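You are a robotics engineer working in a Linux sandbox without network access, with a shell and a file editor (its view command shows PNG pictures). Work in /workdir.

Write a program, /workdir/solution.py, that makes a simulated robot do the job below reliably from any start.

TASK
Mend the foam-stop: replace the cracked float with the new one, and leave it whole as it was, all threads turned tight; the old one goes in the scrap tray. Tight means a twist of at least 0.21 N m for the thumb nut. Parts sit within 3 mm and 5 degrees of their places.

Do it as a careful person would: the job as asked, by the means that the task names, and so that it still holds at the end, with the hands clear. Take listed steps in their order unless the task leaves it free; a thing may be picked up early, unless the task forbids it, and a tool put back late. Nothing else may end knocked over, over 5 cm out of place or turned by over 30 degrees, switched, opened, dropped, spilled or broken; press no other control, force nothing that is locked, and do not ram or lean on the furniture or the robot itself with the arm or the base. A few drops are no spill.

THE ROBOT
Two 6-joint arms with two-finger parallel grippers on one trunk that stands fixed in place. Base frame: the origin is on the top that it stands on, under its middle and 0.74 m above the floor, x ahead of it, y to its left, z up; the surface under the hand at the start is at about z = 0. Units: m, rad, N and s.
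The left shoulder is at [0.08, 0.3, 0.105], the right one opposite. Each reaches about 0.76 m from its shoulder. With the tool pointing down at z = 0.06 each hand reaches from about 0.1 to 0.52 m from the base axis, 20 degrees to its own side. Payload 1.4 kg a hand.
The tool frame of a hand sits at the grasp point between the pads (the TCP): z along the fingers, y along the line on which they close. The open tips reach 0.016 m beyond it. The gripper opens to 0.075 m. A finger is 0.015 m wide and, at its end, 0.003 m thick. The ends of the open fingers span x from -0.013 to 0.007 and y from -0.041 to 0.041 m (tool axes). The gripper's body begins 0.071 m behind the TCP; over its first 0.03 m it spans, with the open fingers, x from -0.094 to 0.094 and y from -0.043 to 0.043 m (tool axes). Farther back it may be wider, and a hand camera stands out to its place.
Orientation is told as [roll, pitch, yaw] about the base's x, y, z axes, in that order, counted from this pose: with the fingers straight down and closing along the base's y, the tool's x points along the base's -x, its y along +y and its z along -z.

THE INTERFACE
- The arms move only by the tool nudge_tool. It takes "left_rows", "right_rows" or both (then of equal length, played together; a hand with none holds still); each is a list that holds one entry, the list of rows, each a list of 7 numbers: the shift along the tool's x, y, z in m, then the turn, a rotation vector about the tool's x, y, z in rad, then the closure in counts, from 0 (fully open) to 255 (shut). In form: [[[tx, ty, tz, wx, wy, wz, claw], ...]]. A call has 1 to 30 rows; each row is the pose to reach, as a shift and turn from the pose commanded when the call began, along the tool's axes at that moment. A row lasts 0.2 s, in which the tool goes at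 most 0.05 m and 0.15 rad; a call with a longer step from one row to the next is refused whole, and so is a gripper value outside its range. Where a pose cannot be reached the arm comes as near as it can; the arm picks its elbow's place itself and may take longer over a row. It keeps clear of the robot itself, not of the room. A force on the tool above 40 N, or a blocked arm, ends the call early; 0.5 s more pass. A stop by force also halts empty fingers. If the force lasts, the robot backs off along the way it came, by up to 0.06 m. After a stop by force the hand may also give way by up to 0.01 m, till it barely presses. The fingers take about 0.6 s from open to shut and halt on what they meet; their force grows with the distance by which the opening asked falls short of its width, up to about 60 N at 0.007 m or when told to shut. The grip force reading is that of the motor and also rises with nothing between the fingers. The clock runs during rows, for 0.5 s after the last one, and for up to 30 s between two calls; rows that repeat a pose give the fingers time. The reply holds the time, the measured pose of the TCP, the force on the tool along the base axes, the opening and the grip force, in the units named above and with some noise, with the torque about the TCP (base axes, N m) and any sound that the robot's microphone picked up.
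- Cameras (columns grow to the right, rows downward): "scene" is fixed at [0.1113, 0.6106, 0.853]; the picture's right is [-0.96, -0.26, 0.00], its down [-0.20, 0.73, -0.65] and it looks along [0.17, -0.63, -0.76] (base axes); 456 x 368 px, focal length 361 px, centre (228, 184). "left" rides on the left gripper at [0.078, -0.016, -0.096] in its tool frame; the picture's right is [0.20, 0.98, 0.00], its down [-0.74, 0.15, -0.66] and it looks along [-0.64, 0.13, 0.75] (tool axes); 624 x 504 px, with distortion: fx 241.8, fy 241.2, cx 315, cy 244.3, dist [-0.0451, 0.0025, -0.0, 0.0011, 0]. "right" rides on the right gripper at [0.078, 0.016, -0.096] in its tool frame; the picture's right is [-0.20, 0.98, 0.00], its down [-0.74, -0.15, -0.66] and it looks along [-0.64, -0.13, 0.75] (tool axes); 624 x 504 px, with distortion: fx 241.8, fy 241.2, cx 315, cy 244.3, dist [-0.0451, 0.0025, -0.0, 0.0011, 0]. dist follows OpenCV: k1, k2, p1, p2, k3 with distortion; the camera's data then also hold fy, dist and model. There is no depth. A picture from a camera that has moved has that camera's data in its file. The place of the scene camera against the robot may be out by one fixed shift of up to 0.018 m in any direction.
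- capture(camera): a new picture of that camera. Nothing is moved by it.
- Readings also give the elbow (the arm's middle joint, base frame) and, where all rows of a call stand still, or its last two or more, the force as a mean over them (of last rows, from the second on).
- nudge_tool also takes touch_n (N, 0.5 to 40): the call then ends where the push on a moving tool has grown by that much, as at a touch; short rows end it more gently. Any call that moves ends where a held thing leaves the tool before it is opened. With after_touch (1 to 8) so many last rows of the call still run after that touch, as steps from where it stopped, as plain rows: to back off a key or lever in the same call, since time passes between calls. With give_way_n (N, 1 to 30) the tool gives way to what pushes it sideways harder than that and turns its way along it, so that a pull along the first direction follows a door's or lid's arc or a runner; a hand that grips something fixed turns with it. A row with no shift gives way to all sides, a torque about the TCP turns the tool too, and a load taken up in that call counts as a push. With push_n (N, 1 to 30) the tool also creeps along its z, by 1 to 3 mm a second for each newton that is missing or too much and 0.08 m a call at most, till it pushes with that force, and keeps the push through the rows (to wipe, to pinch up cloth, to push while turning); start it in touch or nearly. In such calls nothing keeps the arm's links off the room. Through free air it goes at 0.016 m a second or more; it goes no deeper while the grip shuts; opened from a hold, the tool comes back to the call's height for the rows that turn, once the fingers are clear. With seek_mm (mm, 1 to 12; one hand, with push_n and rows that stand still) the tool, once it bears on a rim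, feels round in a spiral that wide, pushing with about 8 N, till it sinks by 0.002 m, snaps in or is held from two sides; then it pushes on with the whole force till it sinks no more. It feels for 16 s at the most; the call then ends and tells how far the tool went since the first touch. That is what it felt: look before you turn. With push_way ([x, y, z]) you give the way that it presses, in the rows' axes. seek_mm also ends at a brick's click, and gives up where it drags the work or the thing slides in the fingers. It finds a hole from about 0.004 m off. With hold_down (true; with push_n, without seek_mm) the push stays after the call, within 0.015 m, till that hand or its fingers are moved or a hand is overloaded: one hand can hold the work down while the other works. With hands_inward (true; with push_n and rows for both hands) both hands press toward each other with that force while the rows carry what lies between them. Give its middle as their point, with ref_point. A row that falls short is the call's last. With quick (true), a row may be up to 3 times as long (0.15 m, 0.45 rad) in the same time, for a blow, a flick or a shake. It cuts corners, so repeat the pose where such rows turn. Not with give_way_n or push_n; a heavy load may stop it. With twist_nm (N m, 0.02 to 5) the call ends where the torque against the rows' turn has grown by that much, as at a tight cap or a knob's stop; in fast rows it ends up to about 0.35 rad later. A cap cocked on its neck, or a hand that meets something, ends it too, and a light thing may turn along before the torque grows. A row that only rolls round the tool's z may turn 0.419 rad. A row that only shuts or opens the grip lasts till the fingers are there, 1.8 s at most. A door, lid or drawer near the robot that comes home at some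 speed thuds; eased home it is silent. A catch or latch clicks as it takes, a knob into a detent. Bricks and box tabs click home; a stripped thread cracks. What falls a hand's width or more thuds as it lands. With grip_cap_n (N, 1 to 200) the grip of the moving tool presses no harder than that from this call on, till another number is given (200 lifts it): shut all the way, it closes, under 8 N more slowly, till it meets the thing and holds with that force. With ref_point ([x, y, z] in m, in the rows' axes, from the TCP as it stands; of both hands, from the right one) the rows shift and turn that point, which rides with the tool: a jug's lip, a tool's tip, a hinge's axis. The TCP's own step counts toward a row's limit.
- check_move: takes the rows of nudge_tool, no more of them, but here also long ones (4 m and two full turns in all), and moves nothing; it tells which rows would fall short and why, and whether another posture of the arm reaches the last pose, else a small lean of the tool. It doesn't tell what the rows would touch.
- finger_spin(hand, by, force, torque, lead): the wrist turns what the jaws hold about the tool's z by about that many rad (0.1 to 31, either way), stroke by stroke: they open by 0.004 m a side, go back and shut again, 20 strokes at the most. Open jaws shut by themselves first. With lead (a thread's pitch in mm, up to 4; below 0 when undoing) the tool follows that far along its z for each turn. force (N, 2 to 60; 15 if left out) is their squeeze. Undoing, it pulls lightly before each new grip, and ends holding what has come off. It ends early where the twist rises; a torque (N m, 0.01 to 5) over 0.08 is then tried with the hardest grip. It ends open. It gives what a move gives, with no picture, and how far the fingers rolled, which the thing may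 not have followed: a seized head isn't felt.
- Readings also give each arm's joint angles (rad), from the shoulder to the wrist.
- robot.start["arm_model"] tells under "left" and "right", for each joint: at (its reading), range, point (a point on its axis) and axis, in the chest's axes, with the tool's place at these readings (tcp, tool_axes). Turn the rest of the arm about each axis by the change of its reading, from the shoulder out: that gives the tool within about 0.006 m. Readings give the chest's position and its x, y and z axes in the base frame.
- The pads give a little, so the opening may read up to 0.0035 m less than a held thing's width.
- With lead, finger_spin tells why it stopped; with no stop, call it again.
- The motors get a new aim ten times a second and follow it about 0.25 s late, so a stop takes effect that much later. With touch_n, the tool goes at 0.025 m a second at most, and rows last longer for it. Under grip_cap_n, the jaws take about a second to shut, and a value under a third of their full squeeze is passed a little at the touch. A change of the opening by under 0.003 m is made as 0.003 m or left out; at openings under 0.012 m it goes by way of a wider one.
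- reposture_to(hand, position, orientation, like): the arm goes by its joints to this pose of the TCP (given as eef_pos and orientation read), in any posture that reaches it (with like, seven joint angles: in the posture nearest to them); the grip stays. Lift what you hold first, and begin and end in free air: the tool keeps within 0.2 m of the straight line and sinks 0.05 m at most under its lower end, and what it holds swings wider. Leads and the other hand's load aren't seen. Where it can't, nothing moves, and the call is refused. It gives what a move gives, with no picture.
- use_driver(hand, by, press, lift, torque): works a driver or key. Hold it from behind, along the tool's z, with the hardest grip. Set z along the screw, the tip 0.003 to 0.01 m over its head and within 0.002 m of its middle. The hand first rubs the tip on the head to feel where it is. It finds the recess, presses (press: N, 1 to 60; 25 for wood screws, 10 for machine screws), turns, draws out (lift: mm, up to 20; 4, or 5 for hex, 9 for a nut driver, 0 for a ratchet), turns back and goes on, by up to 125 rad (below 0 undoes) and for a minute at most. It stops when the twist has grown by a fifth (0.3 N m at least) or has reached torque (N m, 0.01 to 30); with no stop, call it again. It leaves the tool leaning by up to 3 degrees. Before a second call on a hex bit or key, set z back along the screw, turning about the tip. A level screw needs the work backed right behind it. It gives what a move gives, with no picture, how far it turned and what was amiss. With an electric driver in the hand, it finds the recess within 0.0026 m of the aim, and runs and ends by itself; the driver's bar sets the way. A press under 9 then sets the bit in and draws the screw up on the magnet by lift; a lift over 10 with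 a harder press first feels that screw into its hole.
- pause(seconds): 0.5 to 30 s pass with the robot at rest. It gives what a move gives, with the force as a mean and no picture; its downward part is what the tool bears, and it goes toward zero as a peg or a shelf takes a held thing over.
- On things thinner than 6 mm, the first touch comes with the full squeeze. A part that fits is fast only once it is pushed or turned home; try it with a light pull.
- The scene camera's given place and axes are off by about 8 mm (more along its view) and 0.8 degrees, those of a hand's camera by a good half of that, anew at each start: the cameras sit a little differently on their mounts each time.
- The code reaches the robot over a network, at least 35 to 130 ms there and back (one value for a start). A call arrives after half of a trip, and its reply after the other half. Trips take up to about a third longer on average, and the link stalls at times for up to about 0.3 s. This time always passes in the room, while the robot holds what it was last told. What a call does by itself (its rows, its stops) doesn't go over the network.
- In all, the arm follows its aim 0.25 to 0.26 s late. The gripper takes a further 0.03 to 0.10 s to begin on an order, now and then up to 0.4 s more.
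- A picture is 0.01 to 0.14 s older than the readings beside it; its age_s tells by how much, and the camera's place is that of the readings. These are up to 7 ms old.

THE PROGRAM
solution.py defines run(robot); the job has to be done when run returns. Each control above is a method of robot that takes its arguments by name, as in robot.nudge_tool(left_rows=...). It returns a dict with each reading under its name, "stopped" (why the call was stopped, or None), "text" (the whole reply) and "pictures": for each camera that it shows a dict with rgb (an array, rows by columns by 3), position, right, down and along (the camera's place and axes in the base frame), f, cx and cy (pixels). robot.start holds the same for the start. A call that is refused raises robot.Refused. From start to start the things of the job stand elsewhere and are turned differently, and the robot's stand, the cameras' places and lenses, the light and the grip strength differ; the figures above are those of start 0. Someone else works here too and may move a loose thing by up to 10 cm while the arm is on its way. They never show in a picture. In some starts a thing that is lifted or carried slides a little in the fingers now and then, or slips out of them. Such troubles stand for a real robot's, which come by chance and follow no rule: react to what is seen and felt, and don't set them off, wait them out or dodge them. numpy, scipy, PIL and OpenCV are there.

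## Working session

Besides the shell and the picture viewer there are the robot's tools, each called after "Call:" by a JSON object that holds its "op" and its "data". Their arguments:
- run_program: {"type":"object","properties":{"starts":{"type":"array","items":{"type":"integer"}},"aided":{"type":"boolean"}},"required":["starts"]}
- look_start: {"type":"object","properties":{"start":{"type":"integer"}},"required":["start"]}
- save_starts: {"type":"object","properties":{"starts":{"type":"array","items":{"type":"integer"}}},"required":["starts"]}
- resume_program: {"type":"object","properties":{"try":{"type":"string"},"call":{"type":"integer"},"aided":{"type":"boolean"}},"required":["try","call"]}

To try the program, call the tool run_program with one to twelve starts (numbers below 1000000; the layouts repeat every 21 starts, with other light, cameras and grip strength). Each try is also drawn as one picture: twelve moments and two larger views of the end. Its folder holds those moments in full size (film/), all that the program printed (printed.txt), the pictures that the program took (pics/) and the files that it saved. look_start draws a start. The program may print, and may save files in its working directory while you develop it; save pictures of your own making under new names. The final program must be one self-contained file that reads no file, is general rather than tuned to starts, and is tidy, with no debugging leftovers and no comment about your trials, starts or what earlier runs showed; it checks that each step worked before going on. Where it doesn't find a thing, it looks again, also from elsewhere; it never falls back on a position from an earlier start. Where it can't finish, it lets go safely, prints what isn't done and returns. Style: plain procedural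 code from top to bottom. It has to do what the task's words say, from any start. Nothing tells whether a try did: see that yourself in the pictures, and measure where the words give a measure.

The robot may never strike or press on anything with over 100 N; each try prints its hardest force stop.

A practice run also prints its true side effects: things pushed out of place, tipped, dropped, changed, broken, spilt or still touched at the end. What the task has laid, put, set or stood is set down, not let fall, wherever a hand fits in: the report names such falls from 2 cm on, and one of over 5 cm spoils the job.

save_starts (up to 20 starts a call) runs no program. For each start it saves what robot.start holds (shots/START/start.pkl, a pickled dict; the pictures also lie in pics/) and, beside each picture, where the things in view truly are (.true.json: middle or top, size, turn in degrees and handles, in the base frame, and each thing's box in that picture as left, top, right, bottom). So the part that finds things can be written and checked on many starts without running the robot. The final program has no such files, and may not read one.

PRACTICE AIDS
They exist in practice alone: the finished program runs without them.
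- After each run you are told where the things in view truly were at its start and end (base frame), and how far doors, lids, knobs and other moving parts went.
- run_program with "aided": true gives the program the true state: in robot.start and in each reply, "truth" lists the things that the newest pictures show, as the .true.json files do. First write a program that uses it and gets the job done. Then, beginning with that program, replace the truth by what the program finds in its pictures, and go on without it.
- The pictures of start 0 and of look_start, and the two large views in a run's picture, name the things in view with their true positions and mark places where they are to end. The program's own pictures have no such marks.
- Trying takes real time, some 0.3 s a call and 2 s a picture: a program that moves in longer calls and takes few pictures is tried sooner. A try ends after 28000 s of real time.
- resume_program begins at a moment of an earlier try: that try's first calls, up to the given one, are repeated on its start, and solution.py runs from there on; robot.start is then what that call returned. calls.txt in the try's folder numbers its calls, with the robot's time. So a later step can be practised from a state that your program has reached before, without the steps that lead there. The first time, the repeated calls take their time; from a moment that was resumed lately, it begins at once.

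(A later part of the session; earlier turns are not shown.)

```bash
cd /workdir/dev; cat p3_arm.py
```

```text
from p2_vis import *
# ---- cut

# Shapes of the foam-stop, with the origin on its axis at the table top.
PLATE = box([-50, 50], [-70, 70], [3.2, 3.3])
BARBS = box([-6, 6], [-62, 62], [16, 30])
BODY = lathe((31, 3.3), (31, 40.5), (29, 42))
TUBE = lathe((26.5, 42), (26.5, 132))
LID = lathe((28, 132), (28, 146), (25.8, 148))
KNOB = lathe((16, 156), (16, 168))
WHOLE = [(PLATE, "steel"), (BARBS, None), (BODY, "blue"), (TUBE, None), (LID, "blue"), (KNOB, None)]

# What is unknown of an arm: joint zeros, camera shift and turn, sag of three joints, place of its foot.
ARM_DOUBT = np.r_[np.array([0.55, 0.55, 0.65, 2, 2, 2]) * DEG, [0.0035] * 3, [0.4 * DEG] * 3,
                  np.array([0.06, 0.1, 0.2]) * DEG, [0.0025] * 3]
USUAL_SAG = np.array([0.05, 0.08, 0.15]) * DEG
PLAY = np.array([0.13, 0.04, 0.04, 0.04, 0.04, 0.04]) * DEG
SLOT = {"right": slice(3, 21), "left": slice(21, 39)}


class GiveUp(Exception):
    pass


def new_job(robot):
    """All that the program knows. fix holds the errors of the foam-stop's place and of both arms."""
    doubt = np.r_[0.03, 0.03, 0.1, ARM_DOUBT, ARM_DOUBT]
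    job = SimpleNamespace(robot=robot, reply=robot.start, model=robot.start["arm_model"],
                          chest=np.array(robot.start["chest position"]), lever={}, claw={"left": 0, "right": 0},
                          fix=0 * doubt, doubt=doubt, cov=np.diag(doubt ** 2), sightings=[], views=[],
                          unit=np.eye(4), held={"left": None, "right": None}, parts=new_parts(), busy="right",
                          tray=None, undone=0.0, votes=np.zeros(CELLS.shape[:2]), walls=np.zeros((0, 4)))
    for hand in SLOT:
        T, points, axes = chain(job.model[hand], job.chest, joints(job, hand))
        job.lever[hand] = np.cross(axes, T[:3, 3] - points).T
    return job


def joints(job, hand):
    return np.array(job.reply[hand + "_joint angles"])[JOINTS]


def posture(job, hand, q):
    """Joint points, joint axes, the rough load on each joint and how the joints moved the tool at the start."""
    T, points, axes = chain(job.model[hand], job.chest, q)
    weights = [(1, (points[1] + points[2]) / 2, 14), (2, (points[2] + points[3]) / 2, 10), (3, points[4], 4),
               (4, points[5], 3), (5, 0.7 * points[5] + 0.3 * T[:3, 3], 7)]
    load = [sum(np.cross(c - points[j], -w * UP) @ axes[j] for k, c, w in weights if k >= j) for j in (1, 2, 3)]
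    return points, axes, np.array(load), job.lever[hand]


def bend(stance, turns):
    T = np.eye(4)
    for p, a, turn in zip(stance[0], stance[1], turns):
        R = rot(a * turn)
        T = T @ frame(p - R @ p, R)
    return T


def correction(stance, fix):
    """Takes a pose as read to the true one."""
    turns = fix[:6].copy()
    turns[1:4] += (USUAL_SAG + fix[12:15]) * stance[2]
    return frame(fix[15:18] - stance[3] @ fix[:6]) @ bend(stance, turns)


def tool(job, hand):
    return correction(posture(job, hand, joints(job, hand)), job.fix[SLOT[hand]]) @ read_pose(job.reply, hand)


def mount(shot, fix):
    return frame(fix[6:9]) @ shot["mount"] @ frame(R=rot(fix[9:12]))


def unit_pose(job, fix=None):
    fix = job.fix if fix is None else fix
    return frame([fix[0], fix[1], 0]) @ job.unit @ frame(R=rot([0, 0, fix[2]]))


def camera(job, shot, fix=None):
    own = (job.fix if fix is None else fix)[SLOT[shot["hand"]]]
    return correction(shot["stance"], own) @ shot["read"] @ mount(shot, own)


def predict(job, shot, what, fix):
    """Where the foam-stop or the hand's own tool should lie in the camera's frame."""
    if what == "tool":
        return inv(mount(shot, fix[SLOT[shot["hand"]]]))
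    return inv(camera(job, shot, fix)) @ unit_pose(job, fix)


def slope(job, shot, what):
    T, J = predict(job, shot, what, job.fix), np.zeros((6, len(job.fix)))
    own = np.arange(len(job.fix))[SLOT[shot["hand"]]]
    for k in own[6:12] if what == "tool" else np.r_[0, 1, 2, own]:
        fix = job.fix.copy()
        fix[k] += 1e-5
        J[:, k] = gap(T, predict(job, shot, what, fix)) / 1e-5
    return T, J


def play_cov(job, shot, what):
    """Scatter from picture to picture that no calibration removes."""
    cov = np.diag([1.5e-4] * 3 + [0.001] * 3) ** 2
    if what == "tool":
        return cov
    U = unit_pose(job)
    J = np.array([gap(U, bend(shot["stance"], d) @ U) for d in np.eye(6) * 1e-4]).T / 1e-4
    return cov + J @ np.diag(PLAY ** 2) @ J.T


def calibrate(job):
    """Fits both arms' errors and the foam-stop's place to all sightings so far."""
    for _ in range(2):
        H = np.diag(job.doubt ** -2.0)
        b = -job.fix / job.doubt ** 2
        for shot, what, seen, weight in job.sightings:
            T, J = slope(job, shot, what)
            miss = gap(T, seen)
            weight = weight / (1 + miss @ weight @ miss / 40) if shot.get("known") else weight
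            H += J.T @ weight @ J
            b += J.T @ weight @ miss
        job.fix = job.fix + np.linalg.solve(H, b)
    for sighting in job.sightings:
        sighting[0]["known"] = True
    job.cov = np.linalg.inv(H)


def finger_shapes(opening):
    o = opening * 500
    tips = [np.r_[box([-8.5, 5.4], [s * (o + 0.7), s * (o + 2.9)], [15.9]),
                  box([-13.5, 6.5], [s * (o - 0.6), s * (o + 7.7)], [-8])] for s in (1, -1)]
    roots = [np.r_[box([-13.5, 6.5], [s * (o - 0.6), s * (o + 7.7)], [-8]),
                   box([-24, 18], [s * (o - 1), s * (o + 32)], [-70])] for s in (1, -1)]
    return tips, roots + [box([-30, 25], [-60, 60], [-110, -70])]


def look(job, hand):
    pic = job.robot.capture(camera=hand)["pictures"][hand]
    read = read_pose(job.reply, hand)
    view = make_view(pic)
    view["shot"] = {"hand": hand, "read": read, "mount": inv(read) @ camera_pose(pic),
                    "stance": posture(job, hand, joints(job, hand))}
    view["opening"] = job.reply[hand + "_opening"]
    job.views = job.views[-9:] + [view]
    return refresh(job, view)


def refresh(job, view):
    """Puts the present calibration into a view: the camera's true pose and the pixels that the hand hides."""
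    view["camera"] = camera(job, view["shot"])
    view["tool"] = predict(job, view["shot"], "tool", job.fix)
    view["hidden"] = np.zeros(view["rgb"].shape[:2], np.uint8)
    for X in sum(finger_shapes(view["opening"]), []):
        paint(view["pic"], view["tool"], X, view["hidden"], 2)
    return view


def sight(job, view, what, shapes, least=80, start=None):
    """Fits the foam-stop or the fingertips in a view and, where the fit is good, calibrates with it."""
    shot = view["shot"]
    T, J = slope(job, shot, what)
    noise = play_cov(job, shot, what)
    cov = J @ job.cov @ J.T + noise
    pixels = 2 * view["pic"]["f"] * np.sqrt(np.trace(cov[:3, :3])) / np.linalg.norm(T[:3, 3])
    search = 0 if pixels < 6 or start is not None else 2 * int(min(pixels, 12 if what == "tool" else 40) / 2)
    fit = fit_pose(view, shapes, T, 2 * cov, search, start)
    dbg(view, fit, what)
    if fit["count"] < least or fit["share"] < 0.55:
        return None
    own = np.linalg.inv(fit["info"] + np.eye(6) * 100)
    job.sightings.append((shot, what, fit["T"] @ step(own @ fit["pull"]), np.linalg.inv(3 * own + noise)))
    calibrate(job)
    refresh(job, view)
    return fit


def sight_fingers(job, view):
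    tips, roots = finger_shapes(view["opening"])
    hidden = np.zeros_like(view["hidden"])
    for X in tips:
        paint(view["pic"], view["tool"], np.r_[X[4:], X[4:] + [0, 0, 0.002], X[4:] * [1, 1, 5]], hidden, 3)
    fit = sight(job, dict(view, hidden=hidden), "tool", [(X, "dark") for X in tips], least=30)
    refresh(job, view)
    return fit


def solve_joints(job, hand, T, q=None):
    """Joint angles that come nearest to a pose as read, and how far they stay from it."""
    model = job.model[hand]
    low, high = np.array(model["range"])[JOINTS].T
    q = joints(job, hand) if q is None else q
    for _ in range(30):
        now, points, axes = chain(model, job.chest, q)
        miss = np.r_[T[:3, 3] - now[:3, 3], 0.2 * rotvec(T[:3, :3] @ now[:3, :3].T)]
        if np.linalg.norm(miss) < 2e-5:
            break
        J = np.r_[np.cross(axes, now[:3, 3] - points).T, 0.2 * axes.T]
        d = J.T @ np.linalg.solve(J @ J.T + 1e-5 * np.eye(6), miss)
        q = np.clip(q + d * min(1, 0.4 / np.abs(d).max()), low + 0.004, high - 0.004)
    return q, np.linalg.norm(miss)


def as_read(job, hand, T, q=None):
    """The reading at which the tool truly has pose T, its joint angles and its shortfall."""
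    read = T
    for _ in range(3):
        q, short = solve_joints(job, hand, read, q)
        read = inv(correction(posture(job, hand, q), job.fix[SLOT[hand]])) @ T
    return read, q, short


def reachable(job, hand, T):
    return as_read(job, hand, T)[2] < 3e-4


def send(job, hand, rows, **options):
    job.reply = job.robot.nudge_tool(**{hand + "_rows": [rows]}, **options)
    job.claw[hand] = rows[-1][6]
    return job.reply["stopped"]


def swung(job, hand, angle):
    """A turn about the upright through the arm's foot."""
    foot, R = foot_of(job, hand), rot([0, 0, angle])
    return frame(foot - R @ foot, R)


def path(job, hand, start, goal, pace):
    """Poses from one pose to another, at most pace apart, that swing round the arm's foot."""
    swing = heading_to(job, hand, goal[:3, 3]) - heading_to(job, hand, start[:3, 3])
    d = gap(start, swung(job, hand, -swing) @ goal)
    length = max(np.linalg.norm(gap(start, goal)[:3]), abs(swing) * reach_of(job, hand, start[:3, 3]))
    n = int(np.ceil(max(1, length / pace, (np.linalg.norm(d[3:]) + abs(swing)) / 0.12)))
    return [swung(job, hand, swing * k / n) @ start @ step(d * k / n) for k in range(1, n + 1)]


def rows_to(job, hand, poses, claw=None):
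    read, q, rows = read_pose(job.reply, hand), None, []
    for T in poses:
        T, q, _ = as_read(job, hand, T, q)
        rows.append([*map(float, gap(read, T)), job.claw[hand] if claw is None else claw])
    return rows


def move(job, hand, goal, pace=0.03, claw=None, **options):
    """Goes to a true pose; pace is the length of a row. Returns why it stopped."""
    for _ in range(6):
        poses = path(job, hand, tool(job, hand), goal, pace)
        stopped = send(job, hand, rows_to(job, hand, poses[:28], claw), **options)
        if stopped or len(poses) <= 28:
            break
    return stopped


def settle(job, hand, goal, within=0.0007, tries=4, **options):
    """Goes to a pose and trims what the joints' friction leaves over."""
    for _ in range(tries):
        stopped = move(job, hand, goal, **options)
        d = gap(tool(job, hand), goal)
        if stopped or (np.linalg.norm(d[:3]) < within and np.linalg.norm(d[3:]) < within * 12):
            return stopped
    return None


def set_claw(job, hand, claw, **options):
    send(job, hand, [[0, 0, 0, 0, 0, 0, claw]], **options)
    return job.reply[hand + "_opening"]


def open_to(job, hand, opening):
    """Opens the fingers and waits till they are there."""
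    for _ in range(4):
        if set_claw(job, hand, claw_for(opening)) > min(opening, 0.075) - 0.004:
            return
    raise GiveUp("the %s hand doesn't open" % hand)


def claw_for(opening):
    return int(np.clip(round(255 * (1 - opening / 0.075)), 0, 255))


def foot_of(job, hand):
    return (np.array(job.model[hand]["point"][0]) + job.chest) * [1, 1, 0]


def reach_of(job, hand, p):
    return np.linalg.norm((np.asarray(p) - foot_of(job, hand))[..., :2], axis=-1)


def heading_to(job, hand, p):
    foot = foot_of(job, hand)
    return np.arctan2(p[1] - foot[1], p[0] - foot[0])


def facing(job, hand, p, tilt, back=0.0, side=0.0, turn=0.0, roll=0.0):
    """Tool pose near p that leans away from the arm's foot; back and side are as seen from there."""
    h = heading_to(job, hand, p)
    return aim(np.asarray(p) + rot([0, 0, h]) @ [-back, side, 0], h + turn, tilt, roll)
```

```bash
cd /workdir/dev; cat p1_geom.py p2_vis.py
```

```text
from contextlib import suppress
from itertools import permutations
from types import SimpleNamespace

import cv2
import numpy as np

JOINTS = [0, 1, 3, 4, 5, 6]
DOWN = np.diag([-1.0, 1.0, -1.0])
UP = np.array([0.0, 0.0, 1.0])
DEG = np.pi / 180


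def rot(w):
    return cv2.Rodrigues(np.asarray(w, float).reshape(3, 1))[0]


def rotvec(R):
    v = np.array([R[2, 1] - R[1, 2], R[0, 2] - R[2, 0], R[1, 0] - R[0, 1]]) / 2
    s, c = np.linalg.norm(v), (np.trace(R) - 1) / 2
    if s < 1e-6:
        return v if c > 0 else cv2.Rodrigues(np.ascontiguousarray(R))[0].ravel()
    return v / s * np.arctan2(s, c)


def frame(p=(0, 0, 0), R=None):
    T = np.eye(4)
    T[:3, 3] = p
    if R is not None:
        T[:3, :3] = R
    return T


def inv(T):
    return frame(-T[:3, :3].T @ T[:3, 3], T[:3, :3].T)


def step(d):
    return frame(d[:3], rot(d[3:]))


def gap(A, B):
    """Shift and turn from pose A to pose B, along A's axes."""
    D = inv(A) @ B
    return np.r_[D[:3, 3], rotvec(D[:3, :3])]


def place(T, X):
    return np.asarray(X) @ T[:3, :3].T + T[:3, 3]


def unit(v):
    return v / np.linalg.norm(v)


def aim(p, heading, tilt, roll=0.0):
    """Tool pose at p with the fingers leaning from straight down by tilt toward heading."""
    return frame(p, rot([0, 0, heading]) @ rot([0, -tilt, 0]) @ DOWN @ rot([0, 0, roll]))


def chain(model, chest, q):
    """Tool pose, joint points and joint axes for six joint angles."""
    T, points, axes = frame(chest), [], []
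    for j, angle in zip(JOINTS, q):
        a, p = unit(np.array(model["axis"][j])), np.array(model["point"][j])
        points.append(place(T, p))
        axes.append(T[:3, :3] @ a)
        R = rot(a * (angle - model["at"][j]))
        T = T @ frame(p - R @ p, R)
    u, _, vt = np.linalg.svd(np.array(model["tool_axes"]).T)
    return T @ frame(model["tcp"], u @ vt), np.array(points), np.array(axes)


def read_pose(reply, hand):
    roll, pitch, yaw = reply[hand + "_orientation"]
    return frame(reply[hand + "_eef_pos"], rot([0, 0, yaw]) @ rot([0, pitch, 0]) @ rot([roll, 0, 0]) @ DOWN)


def camera_pose(pic):
    u, _, vt = np.linalg.svd(np.array([pic["right"], pic["down"], pic["along"]]).T)
    return frame(pic["position"], u @ vt)


def to_pixels(pic, P):
    """Pixels of points given in the camera's frame."""
    z = np.maximum(P[..., 2], 1e-3)
    x, y = P[..., 0] / z, P[..., 1] / z
    k1, k2, p1, p2, k3 = pic.get("dist", np.zeros(5))
    r2 = np.minimum(x * x + y * y, 4.0)
    k = 1 + r2 * (k1 + r2 * (k2 + r2 * k3))
    u = x * k + 2 * p1 * x * y + p2 * (r2 + 2 * x * x)
    v = y * k + p1 * (r2 + 2 * y * y) + 2 * p2 * x * y
    return np.stack([pic["f"] * u + pic["cx"], pic.get("fy", pic["f"]) * v + pic["cy"]], -1)


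def to_rays(pic, uv):
    K = np.array([[pic["f"], 0, pic["cx"]], [0, pic.get("fy", pic["f"]), pic["cy"]], [0, 0, 1.0]])
    xy = cv2.undistortPoints(np.array(uv, float).reshape(-1, 1, 2), K, np.array(pic.get("dist", np.zeros(5)), float))
    return np.c_[xy[:, 0], np.ones(len(xy))]


def lathe(*profile, n=48):
    """Corner points of a solid of revolution; the profile is (radius, height) in mm."""
    a = np.arange(n) * 2 * np.pi / n
    return np.concatenate([np.c_[r * np.cos(a), r * np.sin(a), np.full(n, z)] for r, z in profile]) / 1000


def box(x, y, z):
    return np.array([[a, b, c] for a in x for b in y for c in z]) / 1000
from p1_geom import *
# ---- cut


def make_view(pic):
    """A picture with its colour maps; each map is high on one kind of surface."""
    rgb = pic["rgb"].astype(np.float32)
    soft = cv2.GaussianBlur(rgb, (0, 0), 0.8)
    r, g, b = soft[..., 0], soft[..., 1], soft[..., 2]
    cool = (b - r) / (b + r + 12)
    red = (r - g) / (r + g + 12)
    light = np.log(soft.max(2) + 12)
    warm = np.log((r + 8) / (g + 8))
    yellow = np.log((g + 8) / (b + 8)) - 2 * warm
    wood = (warm > 0.15) & (warm < 0.5) & (np.abs(yellow) < 0.4) & (r > 65)
    lit = r > 65
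    if wood.any():
        warm, yellow = warm - np.median(warm[wood]), yellow - np.median(yellow[wood])
        lit |= r > 0.42 * np.median(r[wood])
    maps = {
        "blue": np.clip((cool - 0.02) / 0.3, 0, 1),
        "steel": np.clip((cool + 0.5) / 0.4, 0, 1) * np.clip((0.3 - cool) / 0.1, 0, 1),
        "red": np.clip((red - 0.22) / 0.16, 0, 1),
        "ochre": np.clip(yellow / 0.55, 0, 1) * (warm > -0.05) * (warm < 0.3) * (r > 40),
        "dark": np.clip((5.0 - light) / 1.0, 0, 1),
        "wood": (((warm > -0.11) & (np.abs(yellow) < 0.5) | (red > 0.3)) & lit).astype(np.float32),
        "tan": np.log((r + 8) / (b + 8)),
        "bore": -1.5 * light,
        "rim": light,
        "white": 2.5 * np.log(cv2.GaussianBlur(rgb[..., 2], (0, 0), 1.0) + 20),
    }
    return {"pic": pic, "rgb": cv2.GaussianBlur(rgb, (0, 0), 0.6), "maps": maps}


def sample(image, uv):
    uv = uv.astype(np.float32)
    return cv2.remap(image, uv[..., 0], uv[..., 1], cv2.INTER_LINEAR, borderMode=cv2.BORDER_REPLICATE)


def outline(pic, T, X, spacing=2.5):
    """Points of a convex solid along its outline in the picture, their pixels and outward normals."""
    P = place(T, X)
    if P[:, 2].min() < 0.01:
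        return np.zeros((0, 3)), np.zeros((0, 2)), np.zeros((0, 2))
    xy = P[:, :2] / P[:, 2:] * pic["f"]
    a = cv2.convexHull(xy.astype(np.float32), returnPoints=False).ravel()
    b = np.roll(a, -1)
    length = np.linalg.norm(xy[b] - xy[a], axis=1) + 1e-9
    ends = np.cumsum(length)
    s = np.arange(0.5, ends[-1], max(spacing, ends[-1] / 400))
    k = np.searchsorted(ends, s)
    share = 1 - (ends[k] - s) / length[k]
    za, zb = P[a[k], 2], P[b[k], 2]
    share = share * za / (share * za + (1 - share) * zb)
    along = X[b[k]] - X[a[k]]
    points = X[a[k]] + along * share[:, None]
    uv = to_pixels(pic, place(T, points))
    t = to_pixels(pic, place(T, points + along * 0.01)) - uv
    normals = np.c_[t[:, 1], -t[:, 0]] / (np.linalg.norm(t, axis=1)[:, None] + 1e-12)
    return points, uv, normals


def near_half(pic, T, X):
    """Points on the near side of a ring, their pixels and normals."""
    eye = inv(T)[:2, 3] - X[:, :2]
    near = (X[:, :2] * eye).sum(1) > 0.25 * np.linalg.norm(X[:, :2], axis=1) * np.linalg.norm(eye, axis=1)
    uv = to_pixels(pic, place(T, X))
    t = np.roll(uv, -1, 0) - np.roll(uv, 1, 0)
    normals = np.c_[t[:, 1], -t[:, 0]] / (np.linalg.norm(t, axis=1)[:, None] + 1e-12)
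    return X[near], uv[near], normals[near]


def paint(pic, T, X, mask, grow=0):
    """Marks the pixels that a convex solid covers."""
    P = place(T, X)
    P[:, 2] = np.maximum(P[:, 2], 0.011)
    uv = outline(pic, np.eye(4), P, 4)[1]
    if len(uv) > 2:
        poly = np.round(np.clip(uv, -3000, 3000) * 8).astype(np.int32)
        cv2.fillPoly(mask, [poly], 1, shift=3)
        if grow:
            cv2.polylines(mask, [poly], True, 1, 2 * grow + 1, shift=3)
    return mask


def visible_edges(view, T, shapes):
    """Outline points of the shapes; each solid is hidden by the later ones and by the view's cover.
    A bore or rim is a circle on an end face, and white is a painted ring."""
    pic = view["pic"]
    h, w = pic["rgb"].shape[:2]
    hidden = view.get("hidden", np.zeros((h, w), np.uint8)).copy()
    found = []
    for X, colour in shapes[::-1]:
        if colour in ("bore", "rim") and (inv(T)[2, 3] - X[0, 2]) * np.sign(X[0, 2] - 0.001) < 0.02:
            continue
        if colour:
            points, uv, normals = (near_half if colour == "white" else outline)(pic, T, X)
            ok = (uv[:, 0] > 4) & (uv[:, 0] < w - 5) & (uv[:, 1] > 4) & (uv[:, 1] < h - 5)
            ok[ok] = hidden[np.round(uv[ok, 1]).astype(int), np.round(uv[ok, 0]).astype(int)] == 0
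            if ok.any():
                found.append((colour, points[ok], uv[ok], normals[ok]))
        if colour not in ("white", "bore", "rim"):
            paint(pic, T, X, hidden, 2)
    return found


def contrast(view, colour, uv, n):
    """How much the picture looks like that edge, or like a white line, at these pixels."""
    m = view["maps"][colour]
    inner, outer = sample(m, uv - 3 * n), sample(m, uv + 3 * n)
    if colour == "white":
        return np.clip(sample(m, uv) - np.maximum(inner, outer), -0.1, 0.6)
    return 0 * inner if colour == "rim" else np.clip(inner - outer, -1, 1)


def best_shift(view, T, shapes, reach):
    """The shift in pixels at which the outlines lie best on edges of their colours, and its score."""
    grid = np.arange(-reach, reach + 1, 2.0)
    shifts = np.stack(np.meshgrid(grid, grid), -1).reshape(-1, 1, 2)
    score = np.zeros(len(shifts))
    for colour, _, uv, n in visible_edges(view, T, shapes):
        score += contrast(view, colour, shifts + uv, n).mean(1) * np.sqrt(len(uv))
    return shifts[np.argmax(score), 0], score.max()


def find_edges(view, colour, uv, normals, reach):
    """For each point, the distance along its normal to the edge of that colour, and how clear it is."""
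    s = np.arange(-reach - 3, reach + 3.01, 0.5)
    line = uv[:, None] + s[None, :, None] * normals[:, None]
    rgb, m = sample(view["rgb"], line), sample(view["maps"][colour], line)
    if colour == "white":
        before, here, after = m[:, 5:-7], m[:, 6:-6], m[:, 7:-5]
        strength = np.clip(here - np.maximum(m[:, :-12], m[:, 12:]), 0, 1)
    else:
        slope = np.linalg.norm(rgb[:, 2:] - rgb[:, :-2], axis=2)
        before, here, after = slope[:, 4:-6], slope[:, 5:-5], slope[:, 6:-4]
        change = np.abs(m[:, 4:-8] - m[:, 8:-4]) if colour == "rim" else m[:, 2:-10] - m[:, 10:-2]
        strength = np.clip(change, 0, 1) * here / (here + (2 if colour == "bore" else 6))
    s = s[6:-6]
    score = ((here >= before) & (here > after)) * strength * np.exp(-0.7 * (s / reach) ** 2)
    i, k = np.arange(len(uv)), np.argmax(score, 1)
    a, b, c = before[i, k], here[i, k], after[i, k]
    return s[k] + 0.25 * np.clip((a - c) / (a - 2 * b + c - 1e-6), -1, 1), np.clip(score[i, k] / 0.3 - 0.2, 0, 1)


def fit_pose(view, shapes, guess, spread, search=0, start=None):
    """Fits the outlines of shapes to the picture. Poses are in the camera's frame, and spread is the
    doubt about the guess along its own axes (six deviations or a covariance)."""
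    pic = view["pic"]
    spread = np.asarray(spread, float)
    prior = np.diag(spread ** -2.0) if spread.ndim == 1 else np.linalg.inv(spread)
    T = guess.copy() if start is None else start.copy()
    shift = best_shift(view, T, shapes, search)[0] if search else None
    result = {"T": T, "info": np.zeros((6, 6)), "pull": np.zeros(6), "share": 0.0, "count": 0, "lines": []}
    for reach in ([0] if search else []) + [7, 5, 4, 3, 2.5, 2.5]:
        edges = visible_edges(view, T, shapes)
        if sum(len(e[1]) for e in edges) < 12:
            return result
        X, uv, n = (np.concatenate([e[k] for e in edges]) for k in (1, 2, 3))
        if reach:
            offset, clear = np.concatenate([find_edges(view, e[0], e[2], e[3], reach) for e in edges], 1)
        else:
            offset, clear = n @ shift, np.full(len(n), 0.2)
        J = np.stack([((to_pixels(pic, place(T @ step(d), X)) - uv) * n).sum(1) for d in np.eye(6) * 1e-5], 1) / 1e-5
        d, home = np.zeros(6), gap(T, guess)
        for _ in range(5):
            miss = offset - J @ d
            w = clear / (1 + (miss / (0.15 * reach ** 1.5 if reach else 20)) ** 2) ** 1.5
            info = J.T @ (J * w[:, None])
            d = np.linalg.solve(info + prior, J.T @ (w * offset) + prior @ home)
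        T = T @ step(d)
    miss = offset - J @ d
    good = (np.abs(miss) < 1.0) & (clear > 0.2)
    lines = np.split(good, np.cumsum([len(e[1]) for e in edges])[:-1])[::-1]
    result.update(T=T, info=info, pull=J.T @ (w * miss), share=good.mean(), count=int(good.sum()), lines=lines)
    result["dbg"] = (uv + n * offset[:, None], good, miss, X)
    return result


def blobs(view, colour, least, level=0.55):
    """Outlines and areas of the patches of one colour, the largest first."""
    mask = ((view["maps"][colour] > level) & (view["hidden"] == 0)).astype(np.uint8)
    mask = cv2.morphologyEx(mask, cv2.MORPH_OPEN, np.ones((3, 3), np.uint8))
    hulls = [cv2.convexHull(c) for c in cv2.findContours(mask, cv2.RETR_EXTERNAL, cv2.CHAIN_APPROX_SIMPLE)[0]]
    found = [(h[:, 0].astype(float), cv2.contourArea(h)) for h in hulls]
    return sorted((b for b in found if b[1] >= least), key=lambda b: -b[1])


def middle(hull):
    m = cv2.moments(hull.astype(np.float32))
    return np.array([m["m10"], m["m01"]]) / m["m00"]


def at_height(view, uv, z):
    """Where the rays through these pixels reach height z; rays that never do end far away."""
    eye, rays = view["camera"][:3, 3], to_rays(view["pic"], uv) @ view["camera"][:3, :3].T
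    return eye + rays * ((eye[2] - z) / np.maximum(-rays[:, 2], 1e-3))[:, None]


def pixels_of(view, P):
    return to_pixels(view["pic"], place(inv(view["camera"]), P))


def seen_area(view, T, X):
    uv = outline(view["pic"], inv(view["camera"]) @ T, X, 4)[1]
    return cv2.contourArea(uv.astype(np.float32)) if len(uv) > 2 else 0.0


def in_sight(view, uv):
    h, w = view["hidden"].shape
    inside = (uv[..., 0] > 2) & (uv[..., 0] < w - 3) & (uv[..., 1] > 2) & (uv[..., 1] < h - 3)
    u, v = np.clip(uv[..., 0], 0, w - 1).astype(int), np.clip(uv[..., 1], 0, h - 1).astype(int)
    return inside & (view["hidden"][v, u] == 0)
```

```bash
cd /workdir/dev; cat build.py dbg.py inject.py show.sh
```

```text
import sys,re
args=[a for a in sys.argv[1:] if a.endswith('.py')]; opts=[a for a in sys.argv[1:] if not a.endswith('.py')]
out=open('/workdir/dev/p1_geom.py').read()
for f in ['p2_vis.py','p3_arm.py']+[a for a in args if a!='inject.py']:
    s=open('/workdir/dev/'+f).read(); out+=s.split('# ---- cut\n')[-1]
if 'final' in opts:
    out=''.join(l for l in out.splitlines(True) if not re.match(r'\s*((log|dbg|state|tr|truth|keep|extra|failed)\(|FITS\.|result\["dbg"\])',l))
else:
    out+='\n\n'+open('/workdir/dev/dbg.py').read()
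    if 'inject.py' in args: out+='\n'+'\n'.join(opts)+'\n'+open('/workdir/dev/inject.py').read()
open('/workdir/solution.py','w').write(out); compile(out,'solution.py','exec')
import pickle
np.set_printoptions(precision=2, suppress=True, linewidth=200)
DBG = {"n": 0}


def log(*a):
    with open("log.txt", "a") as f:
        print(*a, file=f)


def dbg(view, fits, name):
    DBG["n"] += 1
    fits = fits if isinstance(fits, list) else [fits]
    im = cv2.resize(view["pic"]["rgb"], None, fx=2, fy=2, interpolation=cv2.INTER_CUBIC)
    for r in fits:
        if "dbg" in r:
            for u, g in zip(*r["dbg"][:2]):
                cv2.circle(im, tuple(int(round(v)) for v in u * 2 + 0.5), 1, (0, 255, 0) if g else (255, 0, 255), -1)
    cv2.imwrite("d%03d_%s.jpg" % (DBG["n"], name.replace(" ", "_")), im[..., ::-1])
    log("  fit", DBG["n"], name, [(round(float(r["share"]), 2), r["count"]) for r in fits if r])


def truth(job, *names):
    for t in job.reply.get("truth", []):
        if t["name"] in names and "centre" in t:
            log("     TRUE", t["name"], t["centre"], "yaw", t["yaw"], "tilt", t["tilt"])


def state(job, hand, note=""):
    T = tool(job, hand)
    r = job.reply
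    log("t=%.0f" % r["t"], note, hand, T[:3, 3] * 1000, "tilt %.1f" % (np.arccos(-T[2, 2]) / DEG), "y_z %.1f" % (T[2, 1] / DEG), "open", r[hand + "_opening"],
        "grip", r[hand + "_grasp_force"], "F", r[hand + "_force"], "M", r[hand + "_moment"], r["stopped"])


def extra(job):
    std = ("t:", "left_", "right_", "chest", "left joints", "right joints")
    log("     TEXT", [l for l in job.reply["text"].split("\n") if not l.startswith(std)])


def keep(job, name):
    pickle.dump({k: v for k, v in vars(job).items() if k not in ("robot", "reply", "views")}, open(name + ".pkl", "wb"))
    log("KEPT", name, "t", job.reply["t"])


def restore(robot, path):
    job = SimpleNamespace(**pickle.load(open(path, "rb")))
    job.robot, job.views = robot, []
    job.reply = robot.pause(seconds=0.5)
    return job


def tr(job, part):
    truth(job, {"cover": "chamber cover", "chamber": "clear chamber", "old float": "cracked float"}.get(part.name, part.name))
FITS = []


def failed(job):
    import traceback
    log(traceback.format_exc())
    extra(job)
    keep(job, "failed")
    for c in ("scene", "right", "left"):
        r = job.robot.capture(camera=c)
        log(c, [(t["name"], t["centre"], t["tilt"]) for t in r.get("truth", []) if "centre" in t])


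plain_look, WATCH = look, {}
def look(job, hand):
    view = plain_look(job, hand)
    for t in job.reply.get("truth", []):
        if "centre" in t and t["name"].split()[0] in ("leaflet", "cup", "scrap"):
            if np.abs(np.array(WATCH.setdefault(t["name"], t["centre"])) - t["centre"]).max() > 0.0025:
                log("t=%.0f MOVED" % job.reply["t"], t["name"], WATCH[t["name"]], t["centre"])
                WATCH[t["name"]] = t["centre"]
    return view
# practice only: lets a held part go once, somewhere on its way
PLAN = {}
plain_send = send
def send(job, hand, rows, **options):
    if not PLAN:
        rng = np.random.default_rng(int(abs(job.robot.start["right_eef_pos"][2] * 1e5) + abs(job.robot.start["left_eef_pos"][0] * 1e4)) + SEED)
        PLAN.update(todo={n: rng.random() for n in rng.choice(WHO, HOWMANY, replace=False)}, rng=rng)
        log("INJECT PLAN", PLAN["todo"])
    held = job.held[hand]
    if held and held[0].name in PLAN["todo"] and len(rows) > 5 and not options:
        T = read_pose(job.reply, hand)
        ps = [(T @ step(np.array(r[:6])) @ held[1])[:3, 3] for r in rows]
        ok = [k for k, p in enumerate(ps) if p[2] > MINZ and np.linalg.norm(p[:2] - unit_pose(job)[:2, 3]) > MINR]
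        if ok and PLAN["rng"].random() < 0.7:
            k = ok[int(PLAN["todo"].pop(held[0].name) * len(ok))]
            c = claw_for(held[0].width + 0.012)
            plain_send(job, hand, rows[:k + 1] + [r[:6] + [c] for r in (rows[k + 1:] + [rows[-1]] * 3)[:min(3, 29 - k)]])
            log("INJECT DROP", held[0].name, ps[k] * 1000)
            return plain_send(job, hand, [[0, 0, 0, 0, 0, 0, 255]])
    return plain_send(job, hand, rows, **options)
#!/bin/bash
# show.sh RUN START [pattern]
grep -E "${3:-GRIP|PUT|SHORT|LOST|found|seen|TWIST|NOT|MOVED|INJECT|Error|GiveUp|in tray}" /workdir/runs/$1_start$2/log.txt | cut -c1-${W:-150}
```

```bash
cd /workdir/dev; for s in 0 16 11 4; do echo == $s; ./show.sh 021 $s; cat ../runs/021_start$s/printed.txt | tail -3; done
```

```text
== 0
  found new float [ 402.08 -280.12    0.  ] [0. 0.]
t=136 PUT thumb nut [ 187.89 -497.09    0.  ] z [-0.01 -0.01 -1.  ]
  found thumb nut [ 187.5  -497.13    0.  ] [0. 0.]
t=162 PUT cover [ 263.42 -417.5     0.  ] z [ 0.23 -0.13 -0.96]
  found cover [ 262.95 -418.6     0.  ] [0. 0.]
t=188 PUT chamber [ 364.17 -381.53    0.  ] z [ 0.41 -0.11 -0.91]
  found chamber [ 363.68 -381.71    0.  ] [0. 0.]
  in tray 994 1123.5923212675843
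t=239 GRIP right new float cost 1.5 z [ 0.49 -0.1  -0.87] at [ 399.64 -279.61   35.33] after None
  seen new float [ 399.35 -278.83    0.  ] 0.0 0.0
t=267 GRIP right chamber cost 0.1 z [ 0.41 -0.11 -0.91] at [ 361.63 -381.16   79.53] after None
  seen chamber [ 363.58 -381.39    0.  ] 0.0 0.0
t=293 GRIP right cover cost 0.1 z [ 0.22 -0.13 -0.97] at [ 261.83 -417.95   21.33] after None
  seen cover [ 262.83 -418.15    0.  ] 0.0 0.0
t=318 GRIP right thumb nut cost 0.2 z [ 0.09 -0.13 -0.99] at [ 187.08 -496.47   20.44] after None
  seen thumb nut [ 186.76 -496.58    0.  ] 0.0 0.0
TWIST 0.38980143048853544 turns 6.117291921707507
The new float is in, the thumb nut is tight and the old float is in the scrap tray.
== 16
  found new float [ 187.6  -253.12    0.  ] [0. 0.]
t=138 PUT thumb nut [ 188.19 -496.99    0.  ] z [-0.   -0.01 -1.  ]
  found thumb nut [ 188.4  -497.14    0.  ] [0. 0.]
t=166 PUT cover [ 297.08 -536.78    0.  ] z [ 0.18 -0.19 -0.97]
t=172 LOST cover right [ 231.34 -468.22   52.46] tilt 14.6 y_z -0.0 open 0.0426 grip 0.1 F [-0.1, -0.3, -0.4] M [0.03, -0.04, -0.02] stopped in row 24
  found cover [ 236.31 -428.23    0.  ] [0. 0.]
t=195 PUT chamber [ 294.29 -510.68    0.  ] z [ 0.31 -0.28 -0.91]
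  found chamber [ 294.24 -508.08    0.  ] [0. 0.]
  in tray 1133 1310.8138252333738
t=247 GRIP right new float cost 0.7 z [ 0.49 -0.09 -0.87] at [ 185.13 -252.69   35.33] after None
  seen new float [ 186.36 -252.1     0.  ] 0.0 0.0
t=275 GRIP right chamber cost 0.1 z [ 0.32 -0.28 -0.91] at [ 292.66 -506.67   79.53] after None
  seen chamber [ 293.34 -508.84    0.  ] 0.0 0.0
t=305 GRIP right cover cost 0.1 z [ 0.21 -0.15 -0.97] at [ 235.27 -427.46   21.33] after None
  seen cover [ 235.29 -424.97    0.  ] 0.0 0.0
t=330 GRIP right thumb nut cost 0.2 z [ 0.09 -0.13 -0.99] at [ 187.97 -496.48   20.44] after None
  seen thumb nut [ 188.09 -496.87    0.  ] 0.0 0.0
TWIST 0.3998746565743768 turns 5.634043407468617
The new float is in, the thumb nut is tight and the old float is in the scrap tray.
== 11
  found new float [ 256.27 -265.57    0.  ] [0. 0.]
t=159 PUT thumb nut [ 188.09 -497.09    0.  ] z [ 0.01  0.01 -1.  ]
  found thumb nut [ 184.19 -496.54    0.  ] [0. 0.]
t=187 PUT cover [ 257.19 -427.99    0.  ] z [ 0.21 -0.14 -0.97]
  found cover [ 255.46 -427.15    0.  ] [0. 0.]
t=215 PUT chamber [ 331.71 -343.02    0.  ] z [ 0.42 -0.07 -0.91]
  found chamber [ 332.35 -342.24    0.  ] [0. 0.]
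  in tray 1203 1294.4592106694472
t=262 GRIP right new float cost 0.4 z [ 0.5  -0.04 -0.87] at [ 253.78 -265.35   35.33] after None
  seen new float [ 252.94 -264.73    0.  ] 0.0 0.0
t=290 GRIP right chamber cost 0.1 z [ 0.42 -0.06 -0.91] at [ 330.26 -341.92   79.53] after None
  seen chamber [ 332.58 -342.97    0.  ] 0.0 0.0
t=317 GRIP right cover cost 0.1 z [ 0.22 -0.14 -0.97] at [ 254.37 -426.44   21.33] after None
  seen cover [ 255.37 -428.59    0.  ] 0.0 0.0
t=341 GRIP right thumb nut cost 0.2 z [ 0.08 -0.13 -0.99] at [ 183.77 -495.88   20.44] after None
  seen thumb nut [ 185.35 -495.43    0.  ] 0.0 0.0
TWIST 0.3830924458430977 turns 6.048932734277217
The new float is in, the thumb nut is tight and the old float is in the scrap tray.
== 4
  found new float [ 298.53 -364.02    0.  ] [0. 0.]
t=143 PUT thumb nut [ 187.89 -497.09    0.  ] z [-0.01 -0.01 -1.  ]
  found thumb nut [ 187.4  -497.79    0.  ] [0. 0.]
t=170 PUT cover [ 298.56 -473.4     0.  ] z [ 0.21 -0.15 -0.97]
  found cover [ 298.39 -474.24    0.  ] [0. 0.]
t=196 PUT chamber [ 292.01 -263.24    0.  ] z [ 0.42  0.07 -0.9 ]
  found chamber [ 291.59 -262.23    0.  ] [0. 0.]
  in tray 1230 1337.13592912053
t=245 GRIP right new float cost 0.7 z [ 0.48  0.13 -0.87] at [ 296.12 -364.67   35.33] after None
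  seen new float [ 296.16 -364.41    0.  ] 0.0 0.0
t=272 GRIP right chamber cost 0.1 z [ 0.42  0.07 -0.91] at [ 289.5  -262.57   79.53] after None
  seen chamber [ 292.02 -263.66    0.  ] 0.0 0.0
t=296 GRIP right cover cost 0.1 z [ 0.21 -0.15 -0.97] at [ 297.34 -473.48   21.33] after None
  seen cover [ 297.81 -474.11    0.  ] 0.0 0.0
t=322 GRIP right thumb nut cost 0.2 z [ 0.08 -0.13 -0.99] at [ 186.97 -497.13   20.44] after None
  seen thumb nut [ 187.86 -497.54    0.  ] 0.0 0.0
TWIST 0.4590377074241263 turns 6.132018421928672
The new float is in, the thumb nut is tight and the old float is in the scrap tray.
```

```bash
cd /workdir/dev
cp /workdir/solution.py old/sol_021.py; mkdir -p old/v021; cp p*.py old/v021/
python3 build.py p4_parts.py p5_job.py inject.py SEED=1 'WHO=["thumb nut","cover","chamber","old float","new float"]' HOWMANY=2 MINZ=0.1 MINR=0.0; tail -25 ../solution.py | head -12
```

```text
SEED=1
WHO=["thumb nut","cover","chamber","old float","new float"]
HOWMANY=2
MINZ=0.1
MINR=0.0
# practice only: lets a held part go once, somewhere on its way
PLAN = {}
plain_send = send
def send(job, hand, rows, **options):
    if not PLAN:
        rng = np.random.default_rng(int(abs(job.robot.start["right_eef_pos"][2] * 1e5) + abs(job.robot.start["left_eef_pos"][0] * 1e4)) + SEED)
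        PLAN.update(todo={n: rng.random() for n in rng.choice(WHO, HOWMANY, replace=False)}, rng=rng)
```

Call:
{"op": "run_program", "data": {"starts": [1,2,3,5,6,7], "aided": true}}

```text
start 1: the program ran to its end; ended at 495 s after 291 calls; force stops 0; side effects: none; picture: runs/022_start1/film.png
truly, at the start (base frame, m): new float middle [0.24, -0.324, 0.02], turned 42.0 degrees; clear chamber middle [0.295, -0.102, 0.087], turned -90.0 degrees; chamber cover middle [0.295, -0.102, 0.136], turned -90.0 degrees; thumb nut middle [0.295, -0.102, 0.158], turned -90.0 degrees; cracked float middle [0.295, -0.102, 0.07], turned -90.0 degrees; scrap tray top [0.379, 0.266, 0.004], turned -105.0 degrees; scrap tray middle [0.379, 0.266, 0.015], turned -105.0 degrees; leaflet middle [0.533, -0.103, 0.133], turned -88.0 degrees; cup of pale blue paint middle [0.155, 0.178, 0.045], turned -78.0 degrees
truly, at the end (base frame, m): new float middle [0.296, -0.102, 0.07], turned 119.0 degrees; clear chamber middle [0.294, -0.102, 0.087], turned -90.0 degrees; chamber cover middle [0.295, -0.102, 0.136], turned -147.0 degrees; thumb nut middle [0.295, -0.102, 0.158], turned -75.0 degrees; cracked float middle [0.382, 0.268, 0.024], turned -35.0 degrees; scrap tray top [0.379, 0.266, 0.004], turned -105.0 degrees; scrap tray middle [0.379, 0.266, 0.015], turned -105.0 degrees; cup of pale blue paint middle [0.155, 0.178, 0.045], turned -78.0 degrees; leaflet middle [0.533, -0.103, 0.133], turned -88.0 degrees
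The new float is in, the thumb nut is tight and the old float is in the scrap tray.

start 2: the program ran to its end; ended at 517 s after 333 calls; force stops 1, the hardest at 54 N; side effects: none; picture: runs/022_start2/film.png
truly, at the start (base frame, m): new float middle [0.363, -0.302, 0.02], turned 174.0 degrees; clear chamber middle [0.295, -0.152, 0.087], turned -90.0 degrees; chamber cover middle [0.295, -0.152, 0.136], turned -90.0 degrees; thumb nut middle [0.295, -0.152, 0.158], turned -90.0 degrees; cracked float middle [0.295, -0.152, 0.07], turned -90.0 degrees; scrap tray top [0.365, 0.315, 0.004], turned -61.0 degrees; scrap tray middle [0.365, 0.315, 0.015], turned -61.0 degrees; leaflet middle [0.534, -0.163, 0.133], turned -83.0 degrees; cup of pale blue paint middle [0.155, 0.128, 0.045], turned -78.0 degrees
truly, at the end (base frame, m): chamber cover middle [0.295, -0.152, 0.136], turned -28.0 degrees; thumb nut middle [0.295, -0.152, 0.158], turned -122.0 degrees; cracked float middle [0.373, 0.315, 0.024], turned -24.0 degrees; scrap tray top [0.365, 0.315, 0.004], turned -61.0 degrees; scrap tray middle [0.365, 0.315, 0.015], turned -61.0 degrees; cup of pale blue paint middle [0.155, 0.128, 0.045], turned -78.0 degrees; leaflet middle [0.534, -0.163, 0.133], turned -83.0 degrees
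The new float is in, the thumb nut is tight and the old float is in the scrap tray.

start 3: the program ran to its end; ended at 699 s after 442 calls; force stops 0; side effects: none; picture: runs/022_start3/film.png
truly, at the start (base frame, m): new float middle [0.208, -0.21, 0.02], turned 101.0 degrees; clear chamber middle [0.295, -0.152, 0.087], turned -90.0 degrees; chamber cover middle [0.295, -0.152, 0.136], turned -90.0 degrees; thumb nut middle [0.295, -0.152, 0.158], turned -90.0 degrees; cracked float middle [0.295, -0.152, 0.07], turned -90.0 degrees; scrap tray top [0.437, 0.336, 0.004], turned -76.0 degrees; scrap tray middle [0.437, 0.336, 0.015], turned -76.0 degrees; leaflet middle [0.546, -0.156, 0.133], turned -78.0 degrees; cup of pale blue paint middle [0.155, 0.128, 0.045], turned -78.0 degrees
truly, at the end (base frame, m): new float middle [0.295, -0.152, 0.07], turned 125.0 degrees; clear chamber middle [0.296, -0.152, 0.087], turned -90.0 degrees; chamber cover middle [0.295, -0.152, 0.136], turned -67.0 degrees; thumb nut middle [0.295, -0.152, 0.158], turned -85.0 degrees; cracked float middle [0.438, 0.335, 0.024], turned -20.0 degrees; scrap tray top [0.437, 0.336, 0.004], turned -76.0 degrees; scrap tray middle [0.437, 0.336, 0.015], turned -76.0 degrees; cup of pale blue paint middle [0.155, 0.128, 0.045], turned -78.0 degrees; leaflet middle [0.546, -0.156, 0.133], turned -78.0 degrees
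The new float is in, the thumb nut is tight and the old float is in the scrap tray.

start 5: the program ran to its end; ended at 506 s after 357 calls; force stops 0; side effects: none; picture: runs/022_start5/film.png
truly, at the start (base frame, m): new float middle [0.282, -0.24, 0.02], turned 80.0 degrees; clear chamber middle [0.295, -0.102, 0.087], turned -90.0 degrees; chamber cover middle [0.295, -0.102, 0.136], turned -90.0 degrees; thumb nut middle [0.295, -0.102, 0.158], turned -90.0 degrees; cracked float middle [0.295, -0.102, 0.07], turned -90.0 degrees; scrap tray top [0.431, 0.332, 0.004], turned -93.0 degrees; scrap tray middle [0.431, 0.332, 0.015], turned -93.0 degrees; leaflet middle [0.573, -0.162, 0.133], turned -82.0 degrees; cup of pale blue paint middle [0.155, 0.178, 0.045], turned -78.0 degrees
truly, at the end (base frame, m): 
Stopped: the thumb nut couldn't be picked up.
Not done: fasten the thumb nut.

start 6: the program ran to its end; ended at 666 s after 417 calls; force stops 0; side effects: none; picture: runs/022_start6/film.png
truly, at the start (base frame, m): new float middle [0.31, -0.034, 0.02], turned -97.0 degrees; clear chamber middle [0.295, -0.152, 0.087], turned -90.0 degrees; chamber cover middle [0.295, -0.152, 0.136], turned -90.0 degrees; thumb nut middle [0.295, -0.152, 0.158], turned -90.0 degrees; cracked float middle [0.295, -0.152, 0.07], turned -90.0 degrees; scrap tray top [0.425, 0.316, 0.004], turned -57.0 degrees; scrap tray middle [0.425, 0.316, 0.015], turned -57.0 degrees; leaflet middle [0.558, -0.14, 0.133], turned -100.0 degrees; cup of pale blue paint middle [0.155, 0.128, 0.045], turned -78.0 degrees
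truly, at the end (base frame, m): new float middle [0.295, -0.152, 0.07], turned -96.0 degrees; clear chamber middle [0.294, -0.152, 0.087], turned -131.0 degrees; chamber cover middle [0.295, -0.153, 0.136], turned -21.0 degrees; thumb nut middle [0.295, -0.152, 0.158], turned 62.0 degrees; cracked float middle [0.425, 0.321, 0.024], turned -17.0 degrees; scrap tray top [0.425, 0.316, 0.004], turned -57.0 degrees; scrap tray middle [0.425, 0.316, 0.015], turned -57.0 degrees; cup of pale blue paint middle [0.155, 0.128, 0.045], turned -78.0 degrees; leaflet middle [0.558, -0.14, 0.133], turned -100.0 degrees
The new float is in, the thumb nut is tight and the old float is in the scrap tray.

start 7: the program ran to its end; ended at 645 s after 357 calls; force stops 0; side effects: none; picture: runs/022_start7/film.png
truly, at the start (base frame, m): new float middle [0.163, -0.421, 0.02], turned -44.0 degrees; clear chamber middle [0.295, -0.152, 0.087], turned -90.0 degrees; chamber cover middle [0.295, -0.152, 0.136], turned -90.0 degrees; thumb nut middle [0.295, -0.152, 0.158], turned -90.0 degrees; scrap tray top [0.427, 0.248, 0.004], turned -110.0 degrees; scrap tray middle [0.427, 0.248, 0.015], turned -110.0 degrees; leaflet middle [0.561, -0.25, 0.133], turned -74.0 degrees; cup of pale blue paint middle [0.155, 0.128, 0.045], turned -78.0 degrees
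truly, at the end (base frame, m): new float middle [0.163, -0.421, 0.02], turned -44.0 degrees; clear chamber middle [0.363, -0.32, 0.045], turned 145.0 degrees; chamber cover middle [0.267, -0.418, 0.012], turned -153.0 degrees; thumb nut middle [0.192, -0.498, 0.01], turned -125.0 degrees; cracked float middle [0.427, 0.248, 0.024], turned -11.0 degrees; scrap tray top [0.427, 0.248, 0.004], turned -110.0 degrees; scrap tray middle [0.427, 0.248, 0.015], turned -110.0 degrees; cup of pale blue paint middle [0.155, 0.128, 0.045], turned -78.0 degrees; leaflet middle [0.561, -0.25, 0.133], turned -74.0 degrees
Stopped: the new float couldn't be picked up.
Not done: refit the new float, refit the chamber, refit the cover, fasten the thumb nut.
```

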